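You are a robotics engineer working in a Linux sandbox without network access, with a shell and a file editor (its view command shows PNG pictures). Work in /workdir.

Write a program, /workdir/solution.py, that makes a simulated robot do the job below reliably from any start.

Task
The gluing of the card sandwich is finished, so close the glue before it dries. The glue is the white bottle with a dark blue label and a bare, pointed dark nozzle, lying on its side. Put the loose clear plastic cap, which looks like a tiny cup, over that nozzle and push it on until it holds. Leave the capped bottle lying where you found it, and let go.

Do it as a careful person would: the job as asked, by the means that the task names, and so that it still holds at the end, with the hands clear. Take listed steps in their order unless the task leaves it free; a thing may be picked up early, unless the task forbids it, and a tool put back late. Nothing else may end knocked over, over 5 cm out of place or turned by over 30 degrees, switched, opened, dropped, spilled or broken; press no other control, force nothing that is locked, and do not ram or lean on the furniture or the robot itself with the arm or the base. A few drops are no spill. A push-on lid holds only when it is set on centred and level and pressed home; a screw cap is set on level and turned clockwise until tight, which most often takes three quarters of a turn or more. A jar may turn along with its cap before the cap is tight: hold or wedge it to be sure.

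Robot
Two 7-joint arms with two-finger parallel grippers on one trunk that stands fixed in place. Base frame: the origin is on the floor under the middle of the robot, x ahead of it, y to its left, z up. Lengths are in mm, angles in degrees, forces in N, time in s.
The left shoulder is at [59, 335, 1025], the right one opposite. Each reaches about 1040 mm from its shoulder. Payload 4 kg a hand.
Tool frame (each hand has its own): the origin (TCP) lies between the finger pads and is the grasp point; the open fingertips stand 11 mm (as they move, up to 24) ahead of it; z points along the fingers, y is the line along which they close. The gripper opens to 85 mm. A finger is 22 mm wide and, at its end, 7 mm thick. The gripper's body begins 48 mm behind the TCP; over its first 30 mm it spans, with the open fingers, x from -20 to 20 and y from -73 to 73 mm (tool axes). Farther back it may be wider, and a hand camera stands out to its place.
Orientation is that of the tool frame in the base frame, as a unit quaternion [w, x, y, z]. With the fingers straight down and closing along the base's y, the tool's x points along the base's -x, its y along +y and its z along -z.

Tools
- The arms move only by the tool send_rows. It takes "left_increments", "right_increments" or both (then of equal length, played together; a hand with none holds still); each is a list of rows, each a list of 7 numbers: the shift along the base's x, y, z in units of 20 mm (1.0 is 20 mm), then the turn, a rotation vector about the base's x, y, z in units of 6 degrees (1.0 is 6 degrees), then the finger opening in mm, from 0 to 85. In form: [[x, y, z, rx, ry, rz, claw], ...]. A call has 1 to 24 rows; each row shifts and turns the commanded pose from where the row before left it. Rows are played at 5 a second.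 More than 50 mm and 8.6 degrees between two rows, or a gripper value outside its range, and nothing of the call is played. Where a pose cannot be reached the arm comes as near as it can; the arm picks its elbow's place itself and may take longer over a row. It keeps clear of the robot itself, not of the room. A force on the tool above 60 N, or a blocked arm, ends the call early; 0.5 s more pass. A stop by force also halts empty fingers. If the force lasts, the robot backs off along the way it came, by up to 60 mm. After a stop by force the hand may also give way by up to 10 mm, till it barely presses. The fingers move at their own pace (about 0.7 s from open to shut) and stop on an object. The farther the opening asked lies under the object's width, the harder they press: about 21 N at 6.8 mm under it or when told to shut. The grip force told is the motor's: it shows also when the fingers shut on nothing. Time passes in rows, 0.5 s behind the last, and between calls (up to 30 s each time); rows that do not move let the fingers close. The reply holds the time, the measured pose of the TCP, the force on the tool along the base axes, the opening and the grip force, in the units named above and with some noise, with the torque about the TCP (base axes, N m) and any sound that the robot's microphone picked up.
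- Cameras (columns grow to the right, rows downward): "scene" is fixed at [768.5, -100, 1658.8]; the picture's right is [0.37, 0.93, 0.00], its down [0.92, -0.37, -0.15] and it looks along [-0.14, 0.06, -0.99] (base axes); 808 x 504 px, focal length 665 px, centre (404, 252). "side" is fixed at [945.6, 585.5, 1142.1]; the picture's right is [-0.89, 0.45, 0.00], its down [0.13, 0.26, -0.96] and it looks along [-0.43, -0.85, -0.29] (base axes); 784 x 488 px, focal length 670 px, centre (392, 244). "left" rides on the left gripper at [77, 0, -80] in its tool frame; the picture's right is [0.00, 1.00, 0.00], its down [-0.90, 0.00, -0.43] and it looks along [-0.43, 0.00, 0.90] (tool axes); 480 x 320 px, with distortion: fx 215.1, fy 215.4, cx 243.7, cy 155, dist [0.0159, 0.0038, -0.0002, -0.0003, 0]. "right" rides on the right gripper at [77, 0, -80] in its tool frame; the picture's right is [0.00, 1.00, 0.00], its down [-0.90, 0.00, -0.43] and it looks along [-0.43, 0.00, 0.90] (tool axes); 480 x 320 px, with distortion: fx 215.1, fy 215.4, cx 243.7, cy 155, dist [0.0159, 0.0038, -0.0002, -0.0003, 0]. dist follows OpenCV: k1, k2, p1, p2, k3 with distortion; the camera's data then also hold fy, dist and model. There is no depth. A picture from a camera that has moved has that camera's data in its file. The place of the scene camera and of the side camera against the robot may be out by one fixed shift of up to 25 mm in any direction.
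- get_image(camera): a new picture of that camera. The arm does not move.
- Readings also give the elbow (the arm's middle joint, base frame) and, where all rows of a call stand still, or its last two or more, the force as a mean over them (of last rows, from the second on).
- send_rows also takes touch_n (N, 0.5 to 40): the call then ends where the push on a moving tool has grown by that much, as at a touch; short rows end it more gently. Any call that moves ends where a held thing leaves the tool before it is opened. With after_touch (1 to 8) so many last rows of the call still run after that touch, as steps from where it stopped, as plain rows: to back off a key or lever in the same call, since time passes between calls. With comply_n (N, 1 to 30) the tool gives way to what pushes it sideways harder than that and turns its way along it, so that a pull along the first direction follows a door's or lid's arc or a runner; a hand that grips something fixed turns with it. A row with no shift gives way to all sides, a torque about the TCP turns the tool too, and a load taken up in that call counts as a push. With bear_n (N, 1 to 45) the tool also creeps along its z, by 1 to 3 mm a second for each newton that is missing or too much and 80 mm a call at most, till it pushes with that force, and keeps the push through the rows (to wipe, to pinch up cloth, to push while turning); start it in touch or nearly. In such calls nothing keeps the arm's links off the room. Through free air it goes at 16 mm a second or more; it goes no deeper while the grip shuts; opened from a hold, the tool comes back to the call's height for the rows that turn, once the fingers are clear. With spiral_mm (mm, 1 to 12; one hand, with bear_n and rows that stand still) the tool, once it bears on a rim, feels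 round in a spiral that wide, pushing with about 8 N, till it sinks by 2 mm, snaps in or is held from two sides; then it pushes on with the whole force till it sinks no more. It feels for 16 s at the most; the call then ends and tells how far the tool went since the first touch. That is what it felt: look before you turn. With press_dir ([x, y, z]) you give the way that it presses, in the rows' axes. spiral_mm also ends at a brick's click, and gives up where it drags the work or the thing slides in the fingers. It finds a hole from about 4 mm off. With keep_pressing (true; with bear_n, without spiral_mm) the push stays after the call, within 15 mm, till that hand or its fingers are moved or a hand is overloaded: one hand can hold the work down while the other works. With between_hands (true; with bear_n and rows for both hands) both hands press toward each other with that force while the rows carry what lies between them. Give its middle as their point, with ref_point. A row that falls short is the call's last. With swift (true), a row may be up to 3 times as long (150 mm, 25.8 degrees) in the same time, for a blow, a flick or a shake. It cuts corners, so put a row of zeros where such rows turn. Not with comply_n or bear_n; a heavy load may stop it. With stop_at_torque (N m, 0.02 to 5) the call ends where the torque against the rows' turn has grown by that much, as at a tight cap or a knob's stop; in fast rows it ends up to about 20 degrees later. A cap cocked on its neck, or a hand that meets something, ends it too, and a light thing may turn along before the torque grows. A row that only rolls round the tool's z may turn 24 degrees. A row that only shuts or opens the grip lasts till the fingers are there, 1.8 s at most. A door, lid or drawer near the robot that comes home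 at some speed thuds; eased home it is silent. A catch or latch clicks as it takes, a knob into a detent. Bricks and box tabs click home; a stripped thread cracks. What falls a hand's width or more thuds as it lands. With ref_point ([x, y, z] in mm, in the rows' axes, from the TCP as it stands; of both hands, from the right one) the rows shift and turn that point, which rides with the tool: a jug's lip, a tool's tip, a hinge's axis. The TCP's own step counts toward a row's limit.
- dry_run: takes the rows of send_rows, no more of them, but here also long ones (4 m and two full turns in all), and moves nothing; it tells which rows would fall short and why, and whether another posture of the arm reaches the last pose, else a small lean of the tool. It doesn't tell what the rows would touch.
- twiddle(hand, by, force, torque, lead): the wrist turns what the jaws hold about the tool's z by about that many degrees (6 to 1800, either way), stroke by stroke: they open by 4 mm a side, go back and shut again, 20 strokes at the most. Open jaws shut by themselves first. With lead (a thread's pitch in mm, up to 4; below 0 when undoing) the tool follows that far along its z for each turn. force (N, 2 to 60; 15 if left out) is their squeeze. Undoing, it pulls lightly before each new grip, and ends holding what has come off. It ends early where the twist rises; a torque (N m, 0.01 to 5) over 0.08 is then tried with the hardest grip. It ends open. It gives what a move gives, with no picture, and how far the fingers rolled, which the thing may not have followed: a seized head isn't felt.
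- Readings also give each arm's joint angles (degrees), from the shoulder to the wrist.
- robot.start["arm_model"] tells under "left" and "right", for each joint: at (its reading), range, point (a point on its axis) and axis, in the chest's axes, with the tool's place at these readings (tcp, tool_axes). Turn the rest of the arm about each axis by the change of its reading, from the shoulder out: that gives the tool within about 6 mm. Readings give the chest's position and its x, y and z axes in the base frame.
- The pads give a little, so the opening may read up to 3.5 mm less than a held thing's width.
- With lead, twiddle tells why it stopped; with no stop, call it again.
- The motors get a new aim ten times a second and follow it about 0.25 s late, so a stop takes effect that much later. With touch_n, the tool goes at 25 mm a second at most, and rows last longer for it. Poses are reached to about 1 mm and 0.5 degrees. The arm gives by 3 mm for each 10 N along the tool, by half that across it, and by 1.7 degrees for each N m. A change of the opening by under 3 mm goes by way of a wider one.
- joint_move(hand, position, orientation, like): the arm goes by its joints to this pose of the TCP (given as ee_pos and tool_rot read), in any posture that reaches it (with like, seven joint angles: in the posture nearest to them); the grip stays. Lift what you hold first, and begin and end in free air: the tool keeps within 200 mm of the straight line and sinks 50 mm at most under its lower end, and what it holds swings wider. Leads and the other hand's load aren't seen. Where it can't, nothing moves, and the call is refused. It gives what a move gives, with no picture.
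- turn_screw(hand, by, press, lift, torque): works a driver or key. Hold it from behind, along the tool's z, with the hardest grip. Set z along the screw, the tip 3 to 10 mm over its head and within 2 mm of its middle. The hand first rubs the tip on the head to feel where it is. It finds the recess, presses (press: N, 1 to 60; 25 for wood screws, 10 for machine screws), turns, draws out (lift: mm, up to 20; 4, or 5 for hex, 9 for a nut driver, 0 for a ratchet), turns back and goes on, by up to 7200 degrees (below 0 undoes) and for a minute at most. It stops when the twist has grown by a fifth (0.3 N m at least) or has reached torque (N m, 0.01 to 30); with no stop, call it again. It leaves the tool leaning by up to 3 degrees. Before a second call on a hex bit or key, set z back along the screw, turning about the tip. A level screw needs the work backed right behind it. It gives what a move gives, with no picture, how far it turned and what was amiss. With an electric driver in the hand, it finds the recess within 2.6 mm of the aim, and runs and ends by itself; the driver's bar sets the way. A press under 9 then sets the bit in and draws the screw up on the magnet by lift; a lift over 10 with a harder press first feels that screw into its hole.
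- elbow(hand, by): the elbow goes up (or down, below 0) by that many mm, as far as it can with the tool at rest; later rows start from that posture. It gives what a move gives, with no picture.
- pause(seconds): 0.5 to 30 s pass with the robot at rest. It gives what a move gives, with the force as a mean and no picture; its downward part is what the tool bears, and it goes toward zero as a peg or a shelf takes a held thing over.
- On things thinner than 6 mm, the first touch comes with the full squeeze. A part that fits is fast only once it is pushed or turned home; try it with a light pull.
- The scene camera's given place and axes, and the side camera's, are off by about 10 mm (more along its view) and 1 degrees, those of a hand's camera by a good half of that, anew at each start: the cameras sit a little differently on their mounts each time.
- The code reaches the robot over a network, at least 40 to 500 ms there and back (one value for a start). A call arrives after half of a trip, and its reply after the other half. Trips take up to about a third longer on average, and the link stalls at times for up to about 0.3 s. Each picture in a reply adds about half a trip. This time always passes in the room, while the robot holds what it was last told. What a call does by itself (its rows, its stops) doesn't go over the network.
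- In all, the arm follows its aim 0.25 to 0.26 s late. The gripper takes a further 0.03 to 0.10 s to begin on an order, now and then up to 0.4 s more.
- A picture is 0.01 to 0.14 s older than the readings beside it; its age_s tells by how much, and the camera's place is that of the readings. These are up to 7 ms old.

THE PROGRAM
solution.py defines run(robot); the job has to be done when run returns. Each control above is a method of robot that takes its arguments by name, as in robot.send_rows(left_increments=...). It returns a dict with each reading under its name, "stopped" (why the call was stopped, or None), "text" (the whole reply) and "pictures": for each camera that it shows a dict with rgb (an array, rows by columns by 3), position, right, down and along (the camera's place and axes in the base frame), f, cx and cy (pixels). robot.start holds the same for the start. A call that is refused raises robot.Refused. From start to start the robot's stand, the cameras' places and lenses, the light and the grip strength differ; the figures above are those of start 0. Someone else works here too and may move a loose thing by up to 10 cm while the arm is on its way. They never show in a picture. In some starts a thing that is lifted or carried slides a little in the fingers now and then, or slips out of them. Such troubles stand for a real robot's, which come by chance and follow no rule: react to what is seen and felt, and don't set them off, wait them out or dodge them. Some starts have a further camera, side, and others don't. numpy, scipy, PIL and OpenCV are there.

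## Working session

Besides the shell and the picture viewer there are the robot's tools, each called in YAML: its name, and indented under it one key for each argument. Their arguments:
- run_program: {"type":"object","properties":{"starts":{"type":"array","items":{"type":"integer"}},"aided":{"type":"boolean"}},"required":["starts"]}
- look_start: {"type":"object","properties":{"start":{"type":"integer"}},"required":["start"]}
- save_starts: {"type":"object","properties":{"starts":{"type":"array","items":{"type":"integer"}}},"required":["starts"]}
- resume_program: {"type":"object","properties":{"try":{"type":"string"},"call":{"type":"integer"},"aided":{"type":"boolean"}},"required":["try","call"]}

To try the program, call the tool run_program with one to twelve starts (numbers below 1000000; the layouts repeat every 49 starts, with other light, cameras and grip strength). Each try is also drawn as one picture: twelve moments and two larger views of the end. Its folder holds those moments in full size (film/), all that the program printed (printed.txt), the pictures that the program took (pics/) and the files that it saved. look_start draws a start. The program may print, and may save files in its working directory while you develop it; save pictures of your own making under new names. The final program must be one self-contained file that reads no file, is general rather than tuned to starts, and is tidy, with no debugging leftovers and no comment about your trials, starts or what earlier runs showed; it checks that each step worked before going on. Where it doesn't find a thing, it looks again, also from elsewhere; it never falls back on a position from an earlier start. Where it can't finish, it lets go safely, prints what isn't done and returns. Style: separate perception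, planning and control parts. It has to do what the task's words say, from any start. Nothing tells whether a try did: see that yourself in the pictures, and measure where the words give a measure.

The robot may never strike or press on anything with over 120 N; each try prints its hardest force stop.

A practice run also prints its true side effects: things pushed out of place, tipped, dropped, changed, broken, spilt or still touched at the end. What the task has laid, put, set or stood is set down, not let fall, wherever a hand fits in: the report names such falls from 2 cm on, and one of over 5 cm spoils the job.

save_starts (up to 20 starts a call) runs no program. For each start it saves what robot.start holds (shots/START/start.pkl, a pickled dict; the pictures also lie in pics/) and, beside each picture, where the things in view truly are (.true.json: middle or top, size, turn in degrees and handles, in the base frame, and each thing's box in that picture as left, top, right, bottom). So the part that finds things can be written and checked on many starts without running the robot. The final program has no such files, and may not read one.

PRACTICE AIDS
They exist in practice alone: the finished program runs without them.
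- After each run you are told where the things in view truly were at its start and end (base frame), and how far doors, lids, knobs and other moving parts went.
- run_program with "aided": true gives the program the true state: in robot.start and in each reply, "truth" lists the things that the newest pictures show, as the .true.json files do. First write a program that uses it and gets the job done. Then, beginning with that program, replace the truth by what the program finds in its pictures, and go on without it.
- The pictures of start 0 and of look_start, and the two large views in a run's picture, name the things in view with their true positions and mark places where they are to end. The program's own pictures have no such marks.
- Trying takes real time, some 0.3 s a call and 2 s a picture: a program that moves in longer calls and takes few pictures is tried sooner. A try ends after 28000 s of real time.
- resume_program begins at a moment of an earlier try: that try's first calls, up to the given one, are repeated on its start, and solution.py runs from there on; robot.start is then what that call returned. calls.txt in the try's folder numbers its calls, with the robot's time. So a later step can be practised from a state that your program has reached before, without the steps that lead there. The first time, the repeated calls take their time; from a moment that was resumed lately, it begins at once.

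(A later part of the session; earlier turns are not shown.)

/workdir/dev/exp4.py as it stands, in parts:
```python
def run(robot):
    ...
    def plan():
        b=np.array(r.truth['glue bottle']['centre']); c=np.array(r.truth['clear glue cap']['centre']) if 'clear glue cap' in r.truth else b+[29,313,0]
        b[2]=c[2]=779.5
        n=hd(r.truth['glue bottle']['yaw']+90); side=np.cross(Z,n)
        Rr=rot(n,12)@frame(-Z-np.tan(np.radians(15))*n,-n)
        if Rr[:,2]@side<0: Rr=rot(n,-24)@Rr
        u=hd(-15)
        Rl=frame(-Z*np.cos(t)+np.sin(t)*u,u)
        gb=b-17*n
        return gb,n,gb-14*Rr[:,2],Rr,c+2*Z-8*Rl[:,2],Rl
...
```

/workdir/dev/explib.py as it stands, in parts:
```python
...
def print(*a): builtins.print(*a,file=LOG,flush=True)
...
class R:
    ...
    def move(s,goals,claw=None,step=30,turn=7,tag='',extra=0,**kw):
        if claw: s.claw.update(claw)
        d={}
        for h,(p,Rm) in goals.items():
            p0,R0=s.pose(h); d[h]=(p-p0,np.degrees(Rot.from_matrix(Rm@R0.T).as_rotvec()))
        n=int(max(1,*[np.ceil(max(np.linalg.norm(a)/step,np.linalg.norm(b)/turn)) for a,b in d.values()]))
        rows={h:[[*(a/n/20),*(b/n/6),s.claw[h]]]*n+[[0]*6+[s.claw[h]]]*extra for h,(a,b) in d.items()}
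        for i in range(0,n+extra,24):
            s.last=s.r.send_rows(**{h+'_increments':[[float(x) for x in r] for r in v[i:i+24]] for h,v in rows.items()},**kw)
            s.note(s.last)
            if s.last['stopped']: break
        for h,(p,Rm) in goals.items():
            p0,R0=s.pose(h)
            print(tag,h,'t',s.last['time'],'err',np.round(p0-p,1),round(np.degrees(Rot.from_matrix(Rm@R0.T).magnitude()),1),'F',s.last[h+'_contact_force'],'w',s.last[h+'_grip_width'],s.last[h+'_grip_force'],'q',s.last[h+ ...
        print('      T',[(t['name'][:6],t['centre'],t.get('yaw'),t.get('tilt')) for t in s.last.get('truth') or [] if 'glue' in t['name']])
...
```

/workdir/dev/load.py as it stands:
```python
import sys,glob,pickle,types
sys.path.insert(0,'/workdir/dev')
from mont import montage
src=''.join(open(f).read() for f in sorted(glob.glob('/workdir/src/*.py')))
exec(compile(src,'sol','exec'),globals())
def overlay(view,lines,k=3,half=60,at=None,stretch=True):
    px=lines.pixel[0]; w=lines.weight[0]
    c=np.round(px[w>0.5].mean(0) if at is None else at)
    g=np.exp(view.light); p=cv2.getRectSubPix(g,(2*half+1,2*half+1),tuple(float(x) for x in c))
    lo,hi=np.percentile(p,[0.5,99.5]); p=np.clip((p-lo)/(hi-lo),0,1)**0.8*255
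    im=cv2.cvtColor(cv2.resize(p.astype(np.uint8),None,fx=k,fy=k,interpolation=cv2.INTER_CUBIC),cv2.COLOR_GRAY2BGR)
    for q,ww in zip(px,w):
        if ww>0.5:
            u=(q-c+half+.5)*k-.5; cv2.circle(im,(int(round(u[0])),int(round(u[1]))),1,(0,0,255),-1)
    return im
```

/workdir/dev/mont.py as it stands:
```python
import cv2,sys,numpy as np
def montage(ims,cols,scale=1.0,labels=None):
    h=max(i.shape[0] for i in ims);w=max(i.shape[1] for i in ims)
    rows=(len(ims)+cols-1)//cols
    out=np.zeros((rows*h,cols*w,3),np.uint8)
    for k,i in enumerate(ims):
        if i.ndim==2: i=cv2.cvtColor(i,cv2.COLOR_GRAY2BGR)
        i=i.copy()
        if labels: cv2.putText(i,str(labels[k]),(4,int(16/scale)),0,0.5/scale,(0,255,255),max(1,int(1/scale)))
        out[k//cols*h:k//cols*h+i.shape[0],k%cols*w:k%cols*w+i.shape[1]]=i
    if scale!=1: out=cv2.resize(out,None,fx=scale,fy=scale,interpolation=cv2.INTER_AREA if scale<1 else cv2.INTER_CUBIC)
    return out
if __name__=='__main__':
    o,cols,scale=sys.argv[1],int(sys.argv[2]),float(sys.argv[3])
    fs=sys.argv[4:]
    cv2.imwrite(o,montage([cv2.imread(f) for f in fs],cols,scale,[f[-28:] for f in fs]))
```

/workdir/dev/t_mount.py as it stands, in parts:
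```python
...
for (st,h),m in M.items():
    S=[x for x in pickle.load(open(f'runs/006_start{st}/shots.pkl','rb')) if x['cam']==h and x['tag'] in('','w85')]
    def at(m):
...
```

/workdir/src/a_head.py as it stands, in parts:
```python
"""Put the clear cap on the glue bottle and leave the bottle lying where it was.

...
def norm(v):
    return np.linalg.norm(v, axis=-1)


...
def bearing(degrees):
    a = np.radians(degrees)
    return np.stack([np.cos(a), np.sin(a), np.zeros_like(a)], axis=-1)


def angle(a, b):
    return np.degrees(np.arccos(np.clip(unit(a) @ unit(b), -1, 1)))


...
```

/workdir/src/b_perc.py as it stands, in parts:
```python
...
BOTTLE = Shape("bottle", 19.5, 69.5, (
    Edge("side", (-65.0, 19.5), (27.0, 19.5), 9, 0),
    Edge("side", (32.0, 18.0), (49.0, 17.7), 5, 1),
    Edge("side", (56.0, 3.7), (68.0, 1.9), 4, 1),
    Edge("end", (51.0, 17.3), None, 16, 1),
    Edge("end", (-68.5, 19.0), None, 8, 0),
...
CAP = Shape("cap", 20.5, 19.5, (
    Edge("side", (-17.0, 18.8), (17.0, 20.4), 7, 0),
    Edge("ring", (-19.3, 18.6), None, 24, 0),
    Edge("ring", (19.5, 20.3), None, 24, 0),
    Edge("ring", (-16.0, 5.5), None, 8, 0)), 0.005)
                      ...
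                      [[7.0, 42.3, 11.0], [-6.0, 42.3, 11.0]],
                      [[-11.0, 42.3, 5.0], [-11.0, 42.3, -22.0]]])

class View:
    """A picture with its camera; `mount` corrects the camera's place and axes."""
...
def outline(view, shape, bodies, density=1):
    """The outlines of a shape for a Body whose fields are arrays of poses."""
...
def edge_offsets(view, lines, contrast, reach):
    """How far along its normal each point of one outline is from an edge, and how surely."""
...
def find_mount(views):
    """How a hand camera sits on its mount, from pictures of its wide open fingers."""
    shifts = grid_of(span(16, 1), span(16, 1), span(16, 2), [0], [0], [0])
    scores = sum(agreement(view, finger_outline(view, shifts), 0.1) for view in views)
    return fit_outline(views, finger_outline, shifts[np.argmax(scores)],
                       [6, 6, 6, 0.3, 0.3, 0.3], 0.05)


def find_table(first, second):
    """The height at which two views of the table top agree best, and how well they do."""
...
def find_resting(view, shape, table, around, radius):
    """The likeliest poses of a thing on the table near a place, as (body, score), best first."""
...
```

```bash
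cd /workdir; sed -i 's/\[\[-11.0, 42.3, 5.0\], \[-11.0, 42.3, -22.0\]\]/[[-10.2, 42.3, 5.0], [-10.2, 42.3, -22.0]]/' src/b_perc.py; cat > dev/t_find.py <<'E'
from load import *
import time
np.set_printoptions(precision=1,suppress=True,linewidth=170)
RES={'bottle':[],'cap':[]}
def fmt(v): return '('+' '.join(f'{x:4.1f}' for x in v)+')'
for run in sys.argv[1:]:
    S=pickle.load(open(run+'/shots.pkl','rb'))
    S=[x for x in S if x['cam'] in('left','right') and x['tag'] in('','survey','far','near','around')]
    mt={h:find_mount([View(x['pic']) for x in S if x['cam']==h][:2]) for h in('left','right')}
    V=[View(x['pic'],mt[x['cam']],x['state'][x['cam']+'_grip_width']) for x in S]
    print(run,'table',fmt(find_table(V[0],V[1])),fmt(find_table(V[10],V[11])) if len(V)>11 else '')
    for i,(x,v) in enumerate(zip(S,V)):
        sh,nm=(CAP,'clear glue cap') if x['cam']=='left' else (BOTTLE,'glue bottle')
        T=x['truth'][nm]; c=np.array(T['centre']); c[2]=779.5; ax=-UP if sh is CAP else bearing(T['yaw']+90)
        t=time.time(); F=find_resting(v,sh,760.5,c,400 if i<2 else 130); t=time.time()-t
        good=[f for f in F if norm(f[0].centre-c)<10 and angle(f[0].axis,ax)<20]; bad=[f for f in F if not any(f is g for g in good)]
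        s=f'{i:2} {sh.name[0]} d{norm(v.eye-c):3.0f} {t:4.1f}s '
        if good:
            b,sc=good[0]; s+=f'{sc:.2f} {fmt(b.centre-c)} {angle(b.axis,ax):.1f}'
            if norm(v.eye-c)<240:
                L=outline(v,sh,b,3); o,w=edge_offsets(v,L,sh.contrast,3); RES[sh.name].append((o*norm(v.eye-c)/215,w))
        else: s+='MISSED'+' '*19
        s+=f' bad {bad[0][1]:.2f}@{norm(bad[0][0].centre-c):3.0f}' if bad else ' '*13
        print(s,end=' | ' if i%2==0 else '\n')
for sh in(BOTTLE,CAP):
    o=np.array([r[0] for r in RES[sh.name]]);w=np.array([r[1] for r in RES[sh.name]]);k=0
    for e in sh.edges:
        n=e.points*3*(2 if e.kind=='side' else 1); oo=o[:,k:k+n];ww=w[:,k:k+n];k+=n
        print(sh.name,e.kind,e.start,'inward',round(np.median(oo[ww>0.3]),2),'mad',round(np.median(abs(oo[ww>0.3])),2),'w',ww.mean().round(2))
E
python3 dev/t_find.py runs/006_start0 runs/006_start2 runs/007_start{7,8,10}
```

```text
runs/006_start0 table (757.6  0.6) (794.8  0.3)
 0 c d341  4.5s 0.72 ( 1.1 -0.6 -1.1) 0.0 bad 0.70@  3 |  1 b d340  2.1s 0.63 ( 0.5 -1.6 -6.2) 1.7 bad 0.30@314
 2 c d235  1.0s 0.66 ( 1.8 -0.3 -1.8) 0.0 bad 0.74@  3 |  3 b d234  0.7s 0.59 ( 1.1 -0.9 -5.5) 2.2 bad 0.27@ 12
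 4 c d263  1.2s 0.73 ( 1.2  0.1 -1.5) 0.0 bad 0.68@  1 |  5 b d263  0.8s 0.61 ( 3.0  0.0 -6.8) 1.9 bad 0.30@ 12
 6 c d283  1.0s 0.76 ( 1.4  0.8 -0.8) 0.0 bad 0.58@  4 |  7 b d282  0.7s 0.63 (-1.5  1.4 -3.9) 2.7 bad 0.29@ 82
 8 c d273  1.0s 0.73 ( 1.0  1.5 -1.0) 0.0 bad 0.60@  4 |  9 b d271  0.7s 0.66 ( 2.4  0.1 -1.8) 0.2 bad 0.25@ 36
10 c d341  0.9s 0.75 (-0.2  1.7 -0.6) 0.0 bad 0.62@  3 | 11 b d340  0.6s 0.60 ( 2.2  1.1 -3.1) 3.1 bad 0.25@ 49
12 c d243  1.0s 0.78 ( 0.4  1.4 -1.6) 0.0 bad 0.60@  3 | 13 b d244  0.7s 0.47 ( 1.0  0.8 -4.0) 3.4 bad 0.23@ 16
14 c d180  1.0s 0.82 ( 0.6  1.1 -1.6) 0.0 bad 0.53@  6 | 15 b d180  0.6s 0.63 ( 1.4 -0.2 -1.4) 0.2 bad 0.42@ 82
16 c d145  0.9s 0.80 ( 0.9  0.8 -2.2) 0.0 bad 0.48@  7 | 17 b d143  0.6s 0.55 ( 0.4 -0.7 -2.4) 0.3 bad 0.34@ 53
18 c d179  1.0s 0.78 ( 1.5  1.1 -2.1) 0.0 bad 0.56@  4 | 19 b d180  0.7s 0.55 (-0.0 -0.8 -3.0) 1.9 bad 0.22@ 17
20 c d153  1.0s 0.70 ( 1.6  0.1 -2.1) 0.0 bad 0.58@  3 | 21 b d153  0.9s 0.55 ( 1.3 -1.2 -1.9) 0.5 bad 0.26@ 83
runs/006_start2 table (760.5  0.7) (761.4  0.6)
 0 c d346  5.2s 0.71 ( 1.3 -0.6 -1.2) 0.0 bad 0.70@  3 |  1 b d344  2.3s 0.60 ( 4.0 -0.4 -5.0) 2.3 bad 0.32@331
 2 c d235  1.1s 0.64 ( 1.9 -0.8 -1.9) 0.0 bad 0.72@  3 |  3 b d239  0.8s 0.61 ( 3.0 -0.1 -5.1) 2.2 bad 0.26@ 82
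 4 c d266  1.3s 0.69 ( 1.3 -0.9 -1.4) 0.0 bad 0.70@  2 |  5 b d268  0.9s 0.59 ( 4.9 -0.3 -5.9) 1.8 bad 0.48@ 10
 6 c d286  1.0s 0.72 ( 2.3 -0.7 -1.1) 0.0 bad 0.56@  4 |  7 b d287  0.7s 0.60 (-1.5 -0.7 -4.1) 3.1 bad 0.29@ 84
 8 c d275  1.1s 0.71 ( 2.6  0.2 -1.1) 0.0 bad 0.59@  4 |  9 b d277  0.8s 0.63 (-1.6  0.5 -3.9) 3.0 bad 0.32@ 82
10 c d344  1.0s 0.76 ( 2.6  0.5 -0.5) 0.0 bad 0.67@  4 | 11 b d345  0.7s 0.54 (-0.9  1.9 -4.2) 3.1 bad 0.25@ 11
12 c d247  1.1s 0.79 ( 2.3  0.2 -1.3) 0.0 bad 0.59@  2 | 13 b d247  0.7s 0.46 ( 1.1  1.2 -6.0) 2.5 bad 0.24@ 12
14 c d181  1.0s 0.82 ( 1.9  0.0 -1.8) 0.0 bad 0.56@  2 | 15 b d184  0.9s 0.62 ( 0.1  0.1 -3.1) 0.2 bad 0.43@ 81
16 c d146  1.0s 0.74 ( 1.8 -0.2 -1.7) 0.0 bad 0.45@  8 | 17 b d145  0.6s 0.56 ( 0.0  0.1 -2.4) 0.2 bad 0.47@ 83
18 c d182  1.1s 0.80 ( 2.0 -0.2 -2.3) 0.0 bad 0.57@  4 | 19 b d181  0.7s 0.59 ( 0.8 -1.9 -2.4) 0.0 bad 0.23@ 17
20 c d154  1.1s 0.70 ( 2.4 -0.7 -2.6) 0.0 bad 0.54@  4 | 21 b d156  0.9s 0.56 ( 1.2 -0.2 -1.1) 0.2 bad 0.35@ 81
runs/007_start7 table (763.3  0.7) 
 0 c d421  9.1s 0.68 ( 3.1 -0.3 -0.3) 0.0 bad 0.65@  2 |  1 b d385  3.5s 0.65 ( 0.8  2.5 -4.3) 2.7 bad 0.30@297
 2 c d305  1.9s 0.64 ( 0.1  0.7 -1.5) 0.0 bad 0.66@  3 |  3 b d283  0.9s 0.62 (-0.1  0.6 -2.8) 0.6 bad 0.22@ 71
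 4 c d232  1.5s 0.84 (-0.8 -1.4 -1.4) 0.0 bad 0.55@  3 |  5 b d229  1.0s 0.59 (-0.2 -0.0 -2.3) 0.1 bad 0.22@ 70
 6 c d181  1.5s 0.69 (-0.2 -1.6 -1.4) 0.0 bad 0.49@  4 |  7 b d179  0.9s 0.54 (-0.5  0.2 -2.1) 0.3 bad 0.30@ 79
 8 c d126  1.4s 0.60 ( 0.6 -1.0 -2.7) 0.0 bad 0.37@  3 |  9 b d142  0.9s 0.59 (-0.6 -0.4 -1.2) 0.2 bad 0.33@ 52
runs/007_start8 table (757.1  0.3) 
 0 c d422  9.3s 0.68 (-6.4 -0.4 -1.3) 0.0 bad 0.65@  6 |  1 b d427  4.1s 0.60 ( 2.7  0.1 -3.3) 0.3 bad 0.37@ 55
 2 c d286  1.6s 0.68 ( 0.0 -2.5 -1.0) 0.0 bad 0.68@  3 |  3 b d271  1.1s 0.67 ( 0.2 -0.8 -1.6) 0.1 bad 0.24@ 71
 4 c d210  1.4s 0.86 ( 1.6  0.4 -0.9) 0.0 bad 0.55@  1 |  5 b d213  1.1s 0.61 ( 0.1 -1.0 -1.2) 0.5 bad 0.24@ 15
 6 c d160  1.4s 0.79 ( 0.9  0.4 -1.2) 0.0 bad 0.47@  5 |  7 b d165  1.2s 0.57 (-0.4 -0.9 -1.3) 0.2 bad 0.19@ 53
 8 c d104  1.3s 0.54 ( 0.5  0.6 -2.2) 0.0 bad 0.41@  5 |  9 b d121  1.0s 0.61 (-0.1 -1.0 -0.5) 0.1 bad 0.40@ 11
runs/007_start10 table (759.9  0.6) 
 0 c d395  9.6s 0.65 ( 1.5  0.5 -0.2) 0.0 bad 0.71@342 |  1 b d396  3.8s 0.61 (-3.6  2.0 -3.5) 4.7 bad 0.32@401
 2 c d291  1.9s 0.62 ( 0.6  0.9 -1.8) 0.0 bad 0.65@  3 |  3 b d282  1.0s 0.67 (-0.7  0.7 -2.4) 0.3 bad 0.25@ 71
 4 c d215  1.4s 0.80 (-0.6 -0.6 -1.5) 0.0 bad 0.52@  4 |  5 b d229  1.0s 0.61 (-1.1  0.2 -2.6) 0.5 bad 0.23@ 71
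 6 c d167  1.7s 0.61 ( 0.3 -0.8 -1.9) 0.0 bad 0.48@  4 |  7 b d181  1.1s 0.57 (-1.0  0.3 -2.3) 0.4 bad 0.19@ 91
 8 c d112  1.2s 0.56 ( 1.0 -0.9 -2.8) 0.0 bad 0.34@133 |  9 b d135  1.0s 0.46 (-1.1 -0.0 -0.9) 0.2 bad 0.30@ 11
bottle side (-65.0, 19.5) inward 0.65 mad 0.78 w 0.53
bottle side (32.0, 18.0) inward 0.01 mad 0.24 w 0.74
bottle side (56.0, 3.7) inward 0.11 mad 0.19 w 0.62
bottle end (51.0, 17.3) inward 0.24 mad 0.25 w 0.63
bottle end (-68.5, 19.0) inward -0.44 mad 0.75 w 0.41
bottle band (30.0, 18.5) inward 0.52 mad 0.53 w 0.95
bottle band (22.0, 19.5) inward 0.6 mad 0.68 w 0.73
bottle band (-60.0, 19.5) inward 0.01 mad 0.27 w 0.66
cap side (-17.0, 18.8) inward 0.04 mad 0.22 w 0.73
cap ring (-19.3, 18.6) inward 0.02 mad 0.14 w 0.88
cap ring (19.5, 20.3) inward 0.05 mad 0.3 w 0.71
cap ring (-16.0, 5.5) inward -0.1 mad 0.64 w 0.86
```

```bash
cd /workdir && ls -la . src dev && cat src/a_head.py && cat src/b_perc.py
```

```text
.:
total 44
drwxr-xr-x  9 agent agent 4096 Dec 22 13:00 .
drwxr-xr-x 22 root  root  4096 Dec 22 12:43 ..
drwxr-xr-x  2 agent agent 4096 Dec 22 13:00 dev
drwxr-xr-x  2 agent agent 4096 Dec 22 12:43 pics
drwxr-xr-x 16 agent agent 4096 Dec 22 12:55 runs
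drwxr-xr-x 38 agent agent 4096 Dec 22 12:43 shots
-rw-r--r--  1 agent agent 6521 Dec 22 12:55 solution.py
drwxr-xr-x  2 agent agent 4096 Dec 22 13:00 src
drwxr-xr-x  3 agent agent 4096 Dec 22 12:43 start0
drwxr-xr-x  2 agent agent 4096 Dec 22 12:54 v

dev:
total 72
drwxr-xr-x 2 agent agent 4096 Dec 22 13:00 .
drwxr-xr-x 9 agent agent 4096 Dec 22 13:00 ..
-rw-r--r-- 1 agent agent 2390 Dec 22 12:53 ba.py
-rw-r--r-- 1 agent agent  665 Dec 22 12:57 brief.py
-rw-r--r-- 1 agent agent 1038 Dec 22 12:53 cam.py
-rw-r--r-- 1 agent agent 1145 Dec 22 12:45 crop.py
-rw-r--r-- 1 agent agent 2519 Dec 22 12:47 exp1.py
-rw-r--r-- 1 agent agent 1060 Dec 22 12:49 exp2.py
-rw-r--r-- 1 agent agent 1810 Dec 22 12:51 exp3.py
-rw-r--r-- 1 agent agent 4103 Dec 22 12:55 exp4.py
-rw-r--r-- 1 agent agent 2418 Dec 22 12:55 explib.py
-rw-r--r-- 1 agent agent  667 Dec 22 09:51 list.py
-rw-r--r-- 1 agent agent  811 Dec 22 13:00 load.py
-rw-r--r-- 1 agent agent  846 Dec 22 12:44 mont.py
-rw-r--r-- 1 agent agent  469 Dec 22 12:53 mounts.pkl
-rw-r--r-- 1 agent agent 1934 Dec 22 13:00 t_find.py
-rw-r--r-- 1 agent agent  776 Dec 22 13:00 t_mount.py

src:
total 28
drwxr-xr-x 2 agent agent  4096 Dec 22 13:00 .
drwxr-xr-x 9 agent agent  4096 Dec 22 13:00 ..
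-rw-r--r-- 1 agent agent  2469 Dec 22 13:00 a_head.py
-rw-r--r-- 1 agent agent 16148 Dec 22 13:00 b_perc.py
"""Put the clear cap on the glue bottle and leave the bottle lying where it was.

One hand takes the cap so that its camera looks through it. The other lifts the
bottle a little, with a grip too light to squeeze glue out. The two meet just
above the table, where the cap is centred by sight, slid on and pressed home.

Lengths are in mm, angles in degrees, forces in N.
"""
import itertools
from collections import namedtuple

import cv2
import numpy as np
from scipy.spatial.transform import Rotation

# =============================================================================
# Geometry
# =============================================================================

UP = np.array([0.0, 0.0, 1.0])
TOOL_Z = np.array([0.0, 0.0, 1.0])

Pose = namedtuple("Pose", "pos rot")        # a tool frame; rot's columns are its axes
Body = namedtuple("Body", "centre axis")    # the axis points to the nozzle or the mouth


class Trouble(Exception):
    """A step did not work."""


def norm(v):
    return np.linalg.norm(v, axis=-1)


def unit(v):
    v = np.asarray(v, float)
    return v / np.maximum(norm(v), 1e-9)[..., None]


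def across(v, axis):
    """The part of v that is perpendicular to a unit axis."""
    return v - np.sum(v * axis, axis=-1, keepdims=True) * axis


def level(v):
    return across(v, UP)


def bearing(degrees):
    a = np.radians(degrees)
    return np.stack([np.cos(a), np.sin(a), np.zeros_like(a)], axis=-1)


def angle(a, b):
    return np.degrees(np.arccos(np.clip(unit(a) @ unit(b), -1, 1)))


def turn(rotation_vector):
    return Rotation.from_rotvec(rotation_vector, degrees=True).as_matrix()


def turn_between(start, end):
    return Rotation.from_matrix(end @ start.T).as_rotvec(degrees=True)


def swing(a, b):
    """The rotation vector of the shortest turn from direction a to direction b."""
    return unit(np.cross(a, b)) * angle(a, b)


def frame(first, second):
    second = unit(across(second, first))
    return np.column_stack([first, second, np.cross(first, second)])


def shifted(pose, by):
    return Pose(pose.pos + by, pose.rot)


def to_tool(pose, body):
    return Body((body.centre - pose.pos) @ pose.rot, body.axis @ pose.rot)


def to_base(pose, body):
    return Body(pose.pos + pose.rot @ body.centre, pose.rot @ body.axis)


def fingertip_reach(opening):
    """How far the fingertips stand ahead of the TCP; they swing on 57 mm links."""
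    return np.sqrt(57.0 ** 2 - (opening / 2 - 5.2) ** 2) - 32.8


# =============================================================================
# Perception: outlines of known shapes are matched to the edges in a picture
# =============================================================================

# An edge of a round thing runs from (place along the axis, radius) `start` to `end`:
#   side: both flanks    band: the near arc of a circle on the wall
#   ring: a full circle  end:  the arc of an end face that lies on the silhouette
# `shade` is 1 where the inside (of a band: the side ahead) is darker, -1 where it is
# lighter, and 0 where it may be either.
Edge = namedtuple("Edge", "kind start end points shade")
Shape = namedtuple("Shape", "name radius half_length edges contrast")
Outline = namedtuple("Outline", "pixel normal weight shade")

BOTTLE = Shape("bottle", 19.5, 69.5, (
    Edge("side", (-65.0, 19.5), (27.0, 19.5), 9, 0),
    Edge("side", (32.0, 18.0), (49.0, 17.7), 5, 1),
    Edge("side", (56.0, 3.7), (68.0, 1.9), 4, 1),
    Edge("end", (51.0, 17.3), None, 16, 1),
    Edge("end", (-68.5, 19.0), None, 8, 0),
    Edge("band", (30.0, 18.5), None, 8, 1),
    Edge("band", (22.0, 19.5), None, 6, -1),
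    Edge("band", (-60.0, 19.5), None, 6, 1)), 0.02)
CAP = Shape("cap", 20.5, 19.5, (
    Edge("side", (-17.0, 18.8), (17.0, 20.4), 7, 0),
    Edge("ring", (-19.3, 18.6), None, 24, 0),
    Edge("ring", (19.5, 20.3), None, 24, 0),
    Edge("ring", (-16.0, 5.5), None, 8, 0)), 0.005)
SHOULDER = 53.0         # from the bottle's centre to the front of its collar
SEAT = 53.0             # from the bottle's centre to that of a cap pressed home

LENS_PLACE = np.array([77.0, 0.0, -80.0])
LENS_AXES = np.array([[0, -0.9028, -0.43], [1, 0, 0], [0, -0.43, 0.9028]])
# The silhouette of a wide open finger pad, as its hand's camera sees it (tool frame).
PAD_EDGES = np.array([[[11.0, 49.0, 1.0], [11.0, 49.0, 7.0]],
                      [[10.0, 48.0, 9.5], [10.0, 43.0, 9.5]],
                      [[7.0, 42.3, 11.0], [-6.0, 42.3, 11.0]],
                      [[-10.2, 42.3, 5.0], [-10.2, 42.3, -22.0]]])


class View:
    """A picture with its camera; `mount` corrects the camera's place and axes."""

    def __init__(self, picture, mount=np.zeros(6), opening=None):
        self.focal = np.array([picture["f"], picture.get("fy", picture["f"])])
        self.middle = np.array([picture["cx"], picture["cy"]], float)
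        self.told = Pose(np.array(picture["position"], float),
                         frame(unit(picture["right"]), unit(picture["down"])))
        self.set_mount(mount)
        grey = np.asarray(picture["rgb"], np.float32) @ np.float32([0.35, 0.5, 0.15])
        if picture.get("dist") is not None:
            matrix = np.vstack([np.c_[np.diag(self.focal), self.middle], [0, 0, 1]])
            maps = cv2.initUndistortRectifyMap(matrix, np.array(picture["dist"], float), None,
                                               matrix, grey.shape[::-1], cv2.CV_32FC1)
            grey = cv2.remap(grey, *maps, cv2.INTER_CUBIC, borderMode=cv2.BORDER_REPLICATE)
        self.light = np.log(np.maximum(grey, 0) + 0.3 * np.percentile(grey, 80))
        self.detail = self.blurred(0.7) - self.blurred(4.0)
        self.gradient = np.dstack([cv2.Scharr(self.detail, -1, 1, 0),
                                   cv2.Scharr(self.detail, -1, 0, 1)]) / 32
        self.clear = np.pad(np.ones(np.subtract(grey.shape, 10), np.float32), 5)
        if opening is not None:
            self._hide_fingers(opening)

    def set_mount(self, mount):
        self.eye = self.told.pos + self.told.rot @ mount[:3]
        self.axes = self.told.rot @ turn(mount[3:])

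    @property
    def tool(self):
        """The pose of the hand that carries this camera."""
        rot = self.told.rot @ LENS_AXES.T
        return Pose(self.told.pos - rot @ LENS_PLACE, rot)

    def blurred(self, sigma):
        return cv2.GaussianBlur(self.light, (0, 0), sigma)

    def project(self, points):
        local = (points - self.eye) @ self.axes
        return local[..., :2] / np.maximum(local[..., 2:], 1e-3) * self.focal + self.middle

    def on_plane(self, pixels, height):
        """Where the pixels' rays meet a level plane, for those that do."""
        rays = np.c_[(pixels - self.middle) / self.focal, np.ones(len(pixels))] @ self.axes.T
        rays = rays[rays[:, 2] < -0.05]
        return self.eye + rays * (height - self.eye[2]) / rays[:, 2:]

    def _hide_fingers(self, opening):
        gap, tip, tool = opening / 2, fingertip_reach(opening), self.tool
        parts = [((-11, 11), (gap - 0.5, gap + 8), (tip - 38, tip + 1)),
                 ((-8, 8), (gap + 5, gap + 14), (tip - 38, tip - 6)),
                 ((-19, 19), (gap + 2, gap + 32), (tip - 70, tip - 37))]
        for side, part in itertools.product((-1, 1), parts):
            corners = np.array(list(itertools.product(*part))) * [1, side, 1]
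            pixels = self.project(tool.pos + corners @ tool.rot.T)
            cv2.fillConvexPoly(self.clear, cv2.convexHull(np.int32(np.round(pixels))), 0)


def sample(image, pixels):
    """The image's values at an array of pixels; zero outside it."""
    flat = np.float32(np.clip(pixels, -9, 9999)).reshape(len(pixels), -1, 2)
    return cv2.remap(image, flat, None, cv2.INTER_LINEAR).reshape(
        pixels.shape[:-1] + image.shape[2:])


def draw(view, points, tangents, inward, weight, shade):
    """Project edge points given in the camera's axes; the normals point inward."""
    flat = points[..., :2] / np.maximum(points[..., 2:], 1e-3)
    along = unit(tangents[..., :2] - flat * tangents[..., 2:])
    normal = along[..., ::-1] * [-1, 1]
    side = np.sum(normal * (inward[..., :2] - flat * inward[..., 2:]), axis=-1, keepdims=True)
    return Outline(flat * view.focal + view.middle, np.where(side < 0, -normal, normal),
                   weight, shade)


def edge_samples(edge, count, eye_along, eye_off):
    """Points of an edge as (place along the axis, radius, angle from the eye, shown)."""
    (place, radius), steps = edge.start, (np.arange(count) + 0.5) / count
    if edge.kind == "side":
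        slope = (edge.end[1] - radius) / (edge.end[0] - place)
        flank = (radius + slope * (eye_along - place)) / eye_off
        run = np.tile(steps, 2) * (edge.end[0] - place)
        angles = np.arccos(np.clip(flank, -1, 1)) * np.repeat([1, -1], count)
        return place + run, radius + slope * run, angles, np.abs(flank) < 0.5
    flank = np.arccos(np.minimum(radius / eye_off, 1))
    near_arc = 0.85 * flank * (2 * steps - 1)
    if edge.kind == "band":
        return place, radius, near_arc, eye_off > radius + 0.3 * np.abs(eye_along - place)
    if edge.kind == "end":
        far_arc = np.pi + (np.pi - 1.15 * flank) * (2 * steps - 1)
        return place, radius, np.where(eye_along / place > 1, far_arc, near_arc), True
    return place, radius, 2 * np.pi * steps, True


def outline(view, shape, bodies, density=1):
    """The outlines of a shape for a Body whose fields are arrays of poses."""
    centre = (np.atleast_2d(bodies.centre) - view.eye) @ view.axes
    axis = np.atleast_2d(bodies.axis) @ view.axes
    to_eye = across(-centre, axis)
    eye_along = -np.sum(centre * axis, axis=-1, keepdims=True)
    eye_off = np.maximum(norm(to_eye), 1e-6)[:, None]
    centre, axis, first = centre[:, None], axis[:, None], unit(to_eye)[:, None]
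    second = np.cross(axis, first)
    parts = []
    for edge in shape.edges:
        samples = edge_samples(edge, edge.points * density, eye_along, eye_off)
        place, radius, angles, shown, _ = (
            a[..., None] for a in np.broadcast_arrays(*samples, eye_off))
        radial = np.cos(angles) * first + np.sin(angles) * second
        around = np.cos(angles) * second - np.sin(angles) * first
        parts.append(draw(view, centre + place * axis + radius * radial,
                          axis if edge.kind == "side" else around,
                          axis if edge.kind == "band" else -radial,
                          shown[..., 0], np.full(shown.shape[:2], edge.shade)))
    lines = Outline(*(np.concatenate(field, axis=1) for field in zip(*parts)))
    return lines._replace(weight=lines.weight * sample(view.clear, lines.pixel))


def agreement(view, lines, contrast):
    """For each outline, how well the picture's edges follow it: about 0 (not) to 1."""
    gradient = sample(view.gradient, lines.pixel)
    darkening = -np.sum(gradient * lines.normal, axis=-1)
    energy = np.sum(gradient ** 2, axis=-1)
    votes = (2 * darkening ** 2 - energy) / (energy + contrast ** 2)
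    votes = np.where(darkening * lines.shade < 0, np.minimum(votes, 0), votes)
    shown = np.maximum(lines.weight.sum(axis=1), 0.6 * lines.weight.shape[1])
    return np.sum(np.maximum(votes, -0.5) * lines.weight, axis=1) / shown


def edge_offsets(view, lines, contrast, reach):
    """How far along its normal each point of one outline is from an edge, and how surely."""
    pixel, normal, weight, shade = (field[0] for field in lines)
    steps = np.arange(-reach, reach + 0.01, 0.5)
    grid = (pixel[:, None, None] + steps[:, None, None] * normal[:, None, None]
            + np.array([[-1], [0], [1]]) * (normal[:, ::-1] * [-1, 1])[:, None, None])
    gradient = sample(view.gradient, grid).mean(axis=2)
    darkening = -np.sum(gradient * normal[:, None], axis=-1)
    strength = np.where(shade[:, None] == 0, np.abs(darkening),
                        np.maximum(darkening * shade[:, None], 0))
    rows = np.arange(len(pixel))
    best = 1 + np.argmax((strength * np.exp(-0.5 * (steps / reach) ** 2))[:, 1:-1], axis=1)
    near = np.abs(np.arange(len(steps)) - best[:, None]) <= 3
    crest = near * np.maximum(strength - 0.6 * strength[rows, best][:, None], 0) + 1e-12
    sure = strength[rows, best] ** 2 / (np.sum(gradient[rows, best] ** 2, -1) + contrast ** 2)
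    return crest @ steps / crest.sum(axis=1), weight * sure ** 2


def fit_outline(views, lines_for, start, spread, contrast):
    """Robust least squares of outline parameters that are expected within `spread` of 0."""
    values, spread = np.array(start, float), np.asarray(spread, float)
    nudges = np.vstack([np.zeros(len(values)), 0.01 * np.eye(len(values))])
    for reach, tolerance in ((4, 2.0), (3, 1.2), (2.5, 0.8), (2, 0.6), (2, 0.5), (2, 0.5)):
        matrix, pull = np.diag(spread ** -2.0), -values / spread ** 2
        for view in views:
            lines = lines_for(view, values + nudges)
            offsets, weight = edge_offsets(view, lines, contrast, reach)
            slopes = np.sum((lines.pixel[1:] - lines.pixel[0]) * lines.normal[0], -1) / 0.01
            weight = weight / (1 + (offsets / tolerance) ** 2)
            matrix += slopes * weight @ slopes.T
            pull += slopes @ (weight * offsets)
        values += np.linalg.solve(matrix, pull)
    return values


def grid_of(*ranges):
    return np.stack(np.meshgrid(*ranges, indexing="ij"), axis=-1).reshape(-1, len(ranges))


def span(limit, step):
    return step * np.arange(-(limit // step), limit // step + 1)


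def finger_outline(view, mounts):
    """The outlines of the open finger pads for an array of camera mounts."""
    starts, ends = np.concatenate([PAD_EDGES, PAD_EDGES * [1, -1, 1]]).transpose(1, 0, 2)
    tangents = np.repeat(ends - starts, 6, axis=0)
    points = np.linspace(starts, ends, 6, axis=1).reshape(-1, 3)
    inward = np.sign(points[:, 1:2]) * [0, 45, 0] + [0, 0, -8] - points
    axes = LENS_AXES @ turn(mounts[:, 3:])
    eyes = LENS_PLACE + mounts[:, None, :3] @ LENS_AXES.T
    ones = np.ones((len(mounts), len(points)))
    return draw(view, (points - eyes) @ axes, tangents @ axes, inward @ axes, ones, ones)


def find_mount(views):
    """How a hand camera sits on its mount, from pictures of its wide open fingers."""
    shifts = grid_of(span(16, 1), span(16, 1), span(16, 2), [0], [0], [0])
    scores = sum(agreement(view, finger_outline(view, shifts), 0.1) for view in views)
    return fit_outline(views, finger_outline, shifts[np.argmax(scores)],
                       [6, 6, 6, 0.3, 0.3, 0.3], 0.05)


def find_table(first, second):
    """The height at which two views of the table top agree best, and how well they do."""
    between = (first.eye + second.eye) / 2
    plane = grid_of(np.arange(0, 600, 4), span(400, 4), [0]).reshape(150, -1, 3) + level(between)
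    details = [view.blurred(1.5) - view.blurred(6.0) for view in (first, second)]

    def match(height):
        pixels = [view.project(plane + height * UP) for view in (first, second)]
        both = sample(first.clear, pixels[0]) * sample(second.clear, pixels[1])
        a, b = (sample(detail, at) * both for detail, at in zip(details, pixels))
        return np.sum(a * b) / (np.sqrt(np.sum(a * a) * np.sum(b * b)) + 1.0)

    rough = max(between[2] - np.arange(150, 650, 6), key=match)
    height = max(rough + span(6, 1), key=match)
    return height, match(height)


def scores_of(view, shape, bodies):
    """The agreement of many poses, taken in portions to spare memory."""
    return np.concatenate([
        agreement(view, outline(view, shape, Body(bodies.centre[i:i + 2000],
                                                  bodies.axis[i:i + 2000])), shape.contrast)
        for i in range(0, len(bodies.centre), 2000)])


def fit_body(view, shape, guess, axes, spread, starts=np.zeros((1, 6))):
    """Fit a pose near a guess, and score it.

    The six parameters shift the centre (mm) and bend the axis (degrees) along the
    columns of `axes`. The fit begins at the best of the parameter rows in `starts`.
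    """
    def bodies(values):
        return Body(guess.centre + values[..., :3] @ axes.T,
                    unit(guess.axis + np.radians(values[..., 3:]) @ axes.T))

    def lines_for(view, values):
        return outline(view, shape, bodies(values), density=3)

    start = starts[np.argmax(scores_of(view, shape, bodies(starts)))]
    values = fit_outline([view], lines_for, start, spread, shape.contrast)
    return bodies(values), agreement(view, lines_for(view, values), shape.contrast)[0]


def resting_guesses(view, shape, table):
    """Poses on the table that the picture gives some reason to try."""
    if shape is BOTTLE:
        darkness = view.blurred(12.0) - view.blurred(2.0)
        likely = (darkness > 0.12) & (view.blurred(2.0) < np.percentile(view.light, 70) - 0.45)
        axes, lever = bearing(np.arange(0.0, 360, 6)), 40.0     # turned about the dark collar
    else:
        likely = cv2.GaussianBlur(norm(view.gradient), (0, 0), 4.0) > 0.4 * shape.contrast
        likely &= cv2.GaussianBlur(np.abs(view.detail), (0, 0), 2.0) < 0.1
        axes, lever = np.vstack([-UP, UP, bearing(np.arange(0.0, 360, 15))]), 0.0
    pixels = np.argwhere(likely & (view.clear > 0))[:, ::-1]
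    places = view.on_plane(pixels, table + BOTTLE.radius)
    places[:, :2] = 4 * np.round(places[:, :2] / 4)
    places = np.unique(np.round(places, 1), axis=0)
    return Body((places[:, None] - lever * axes).reshape(-1, 3), np.tile(axes, (len(places), 1)))


def fit_resting(view, shape, guess):
    """Fit the pose of a thing that lies or stands on the table."""
    lying = abs(guess.axis[2]) < 0.5
    axes = frame(guess.axis, np.cross(UP, guess.axis)) if lying else np.eye(3)
    starts = grid_of(span(3, 1), span(3, 1), span(3, 3), [0], span(6 * lying, 2), [0])
    return fit_body(view, shape, guess, axes, [9, 9, 2, 0.01, 9 if lying else 0.01, 0.01], starts)


def find_resting(view, shape, table, around, radius):
    """The likeliest poses of a thing on the table near a place, as (body, score), best first."""
    guesses = resting_guesses(view, shape, table)
    near = norm(level(guesses.centre - around)) < radius
    if not near.any():
        return []
    centres, axes = guesses.centre[near], guesses.axis[near]
    scores = scores_of(view, shape, Body(centres, axes))
    found = []
    for _ in range(10):
        best = np.argmax(scores)
        found.append(fit_resting(view, shape, Body(centres[best], axes[best])))
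        scores[(norm(centres - centres[best]) < 7) & (axes @ axes[best] > 0.9)] = -1
    return sorted(found, key=lambda pair: -pair[1])
```

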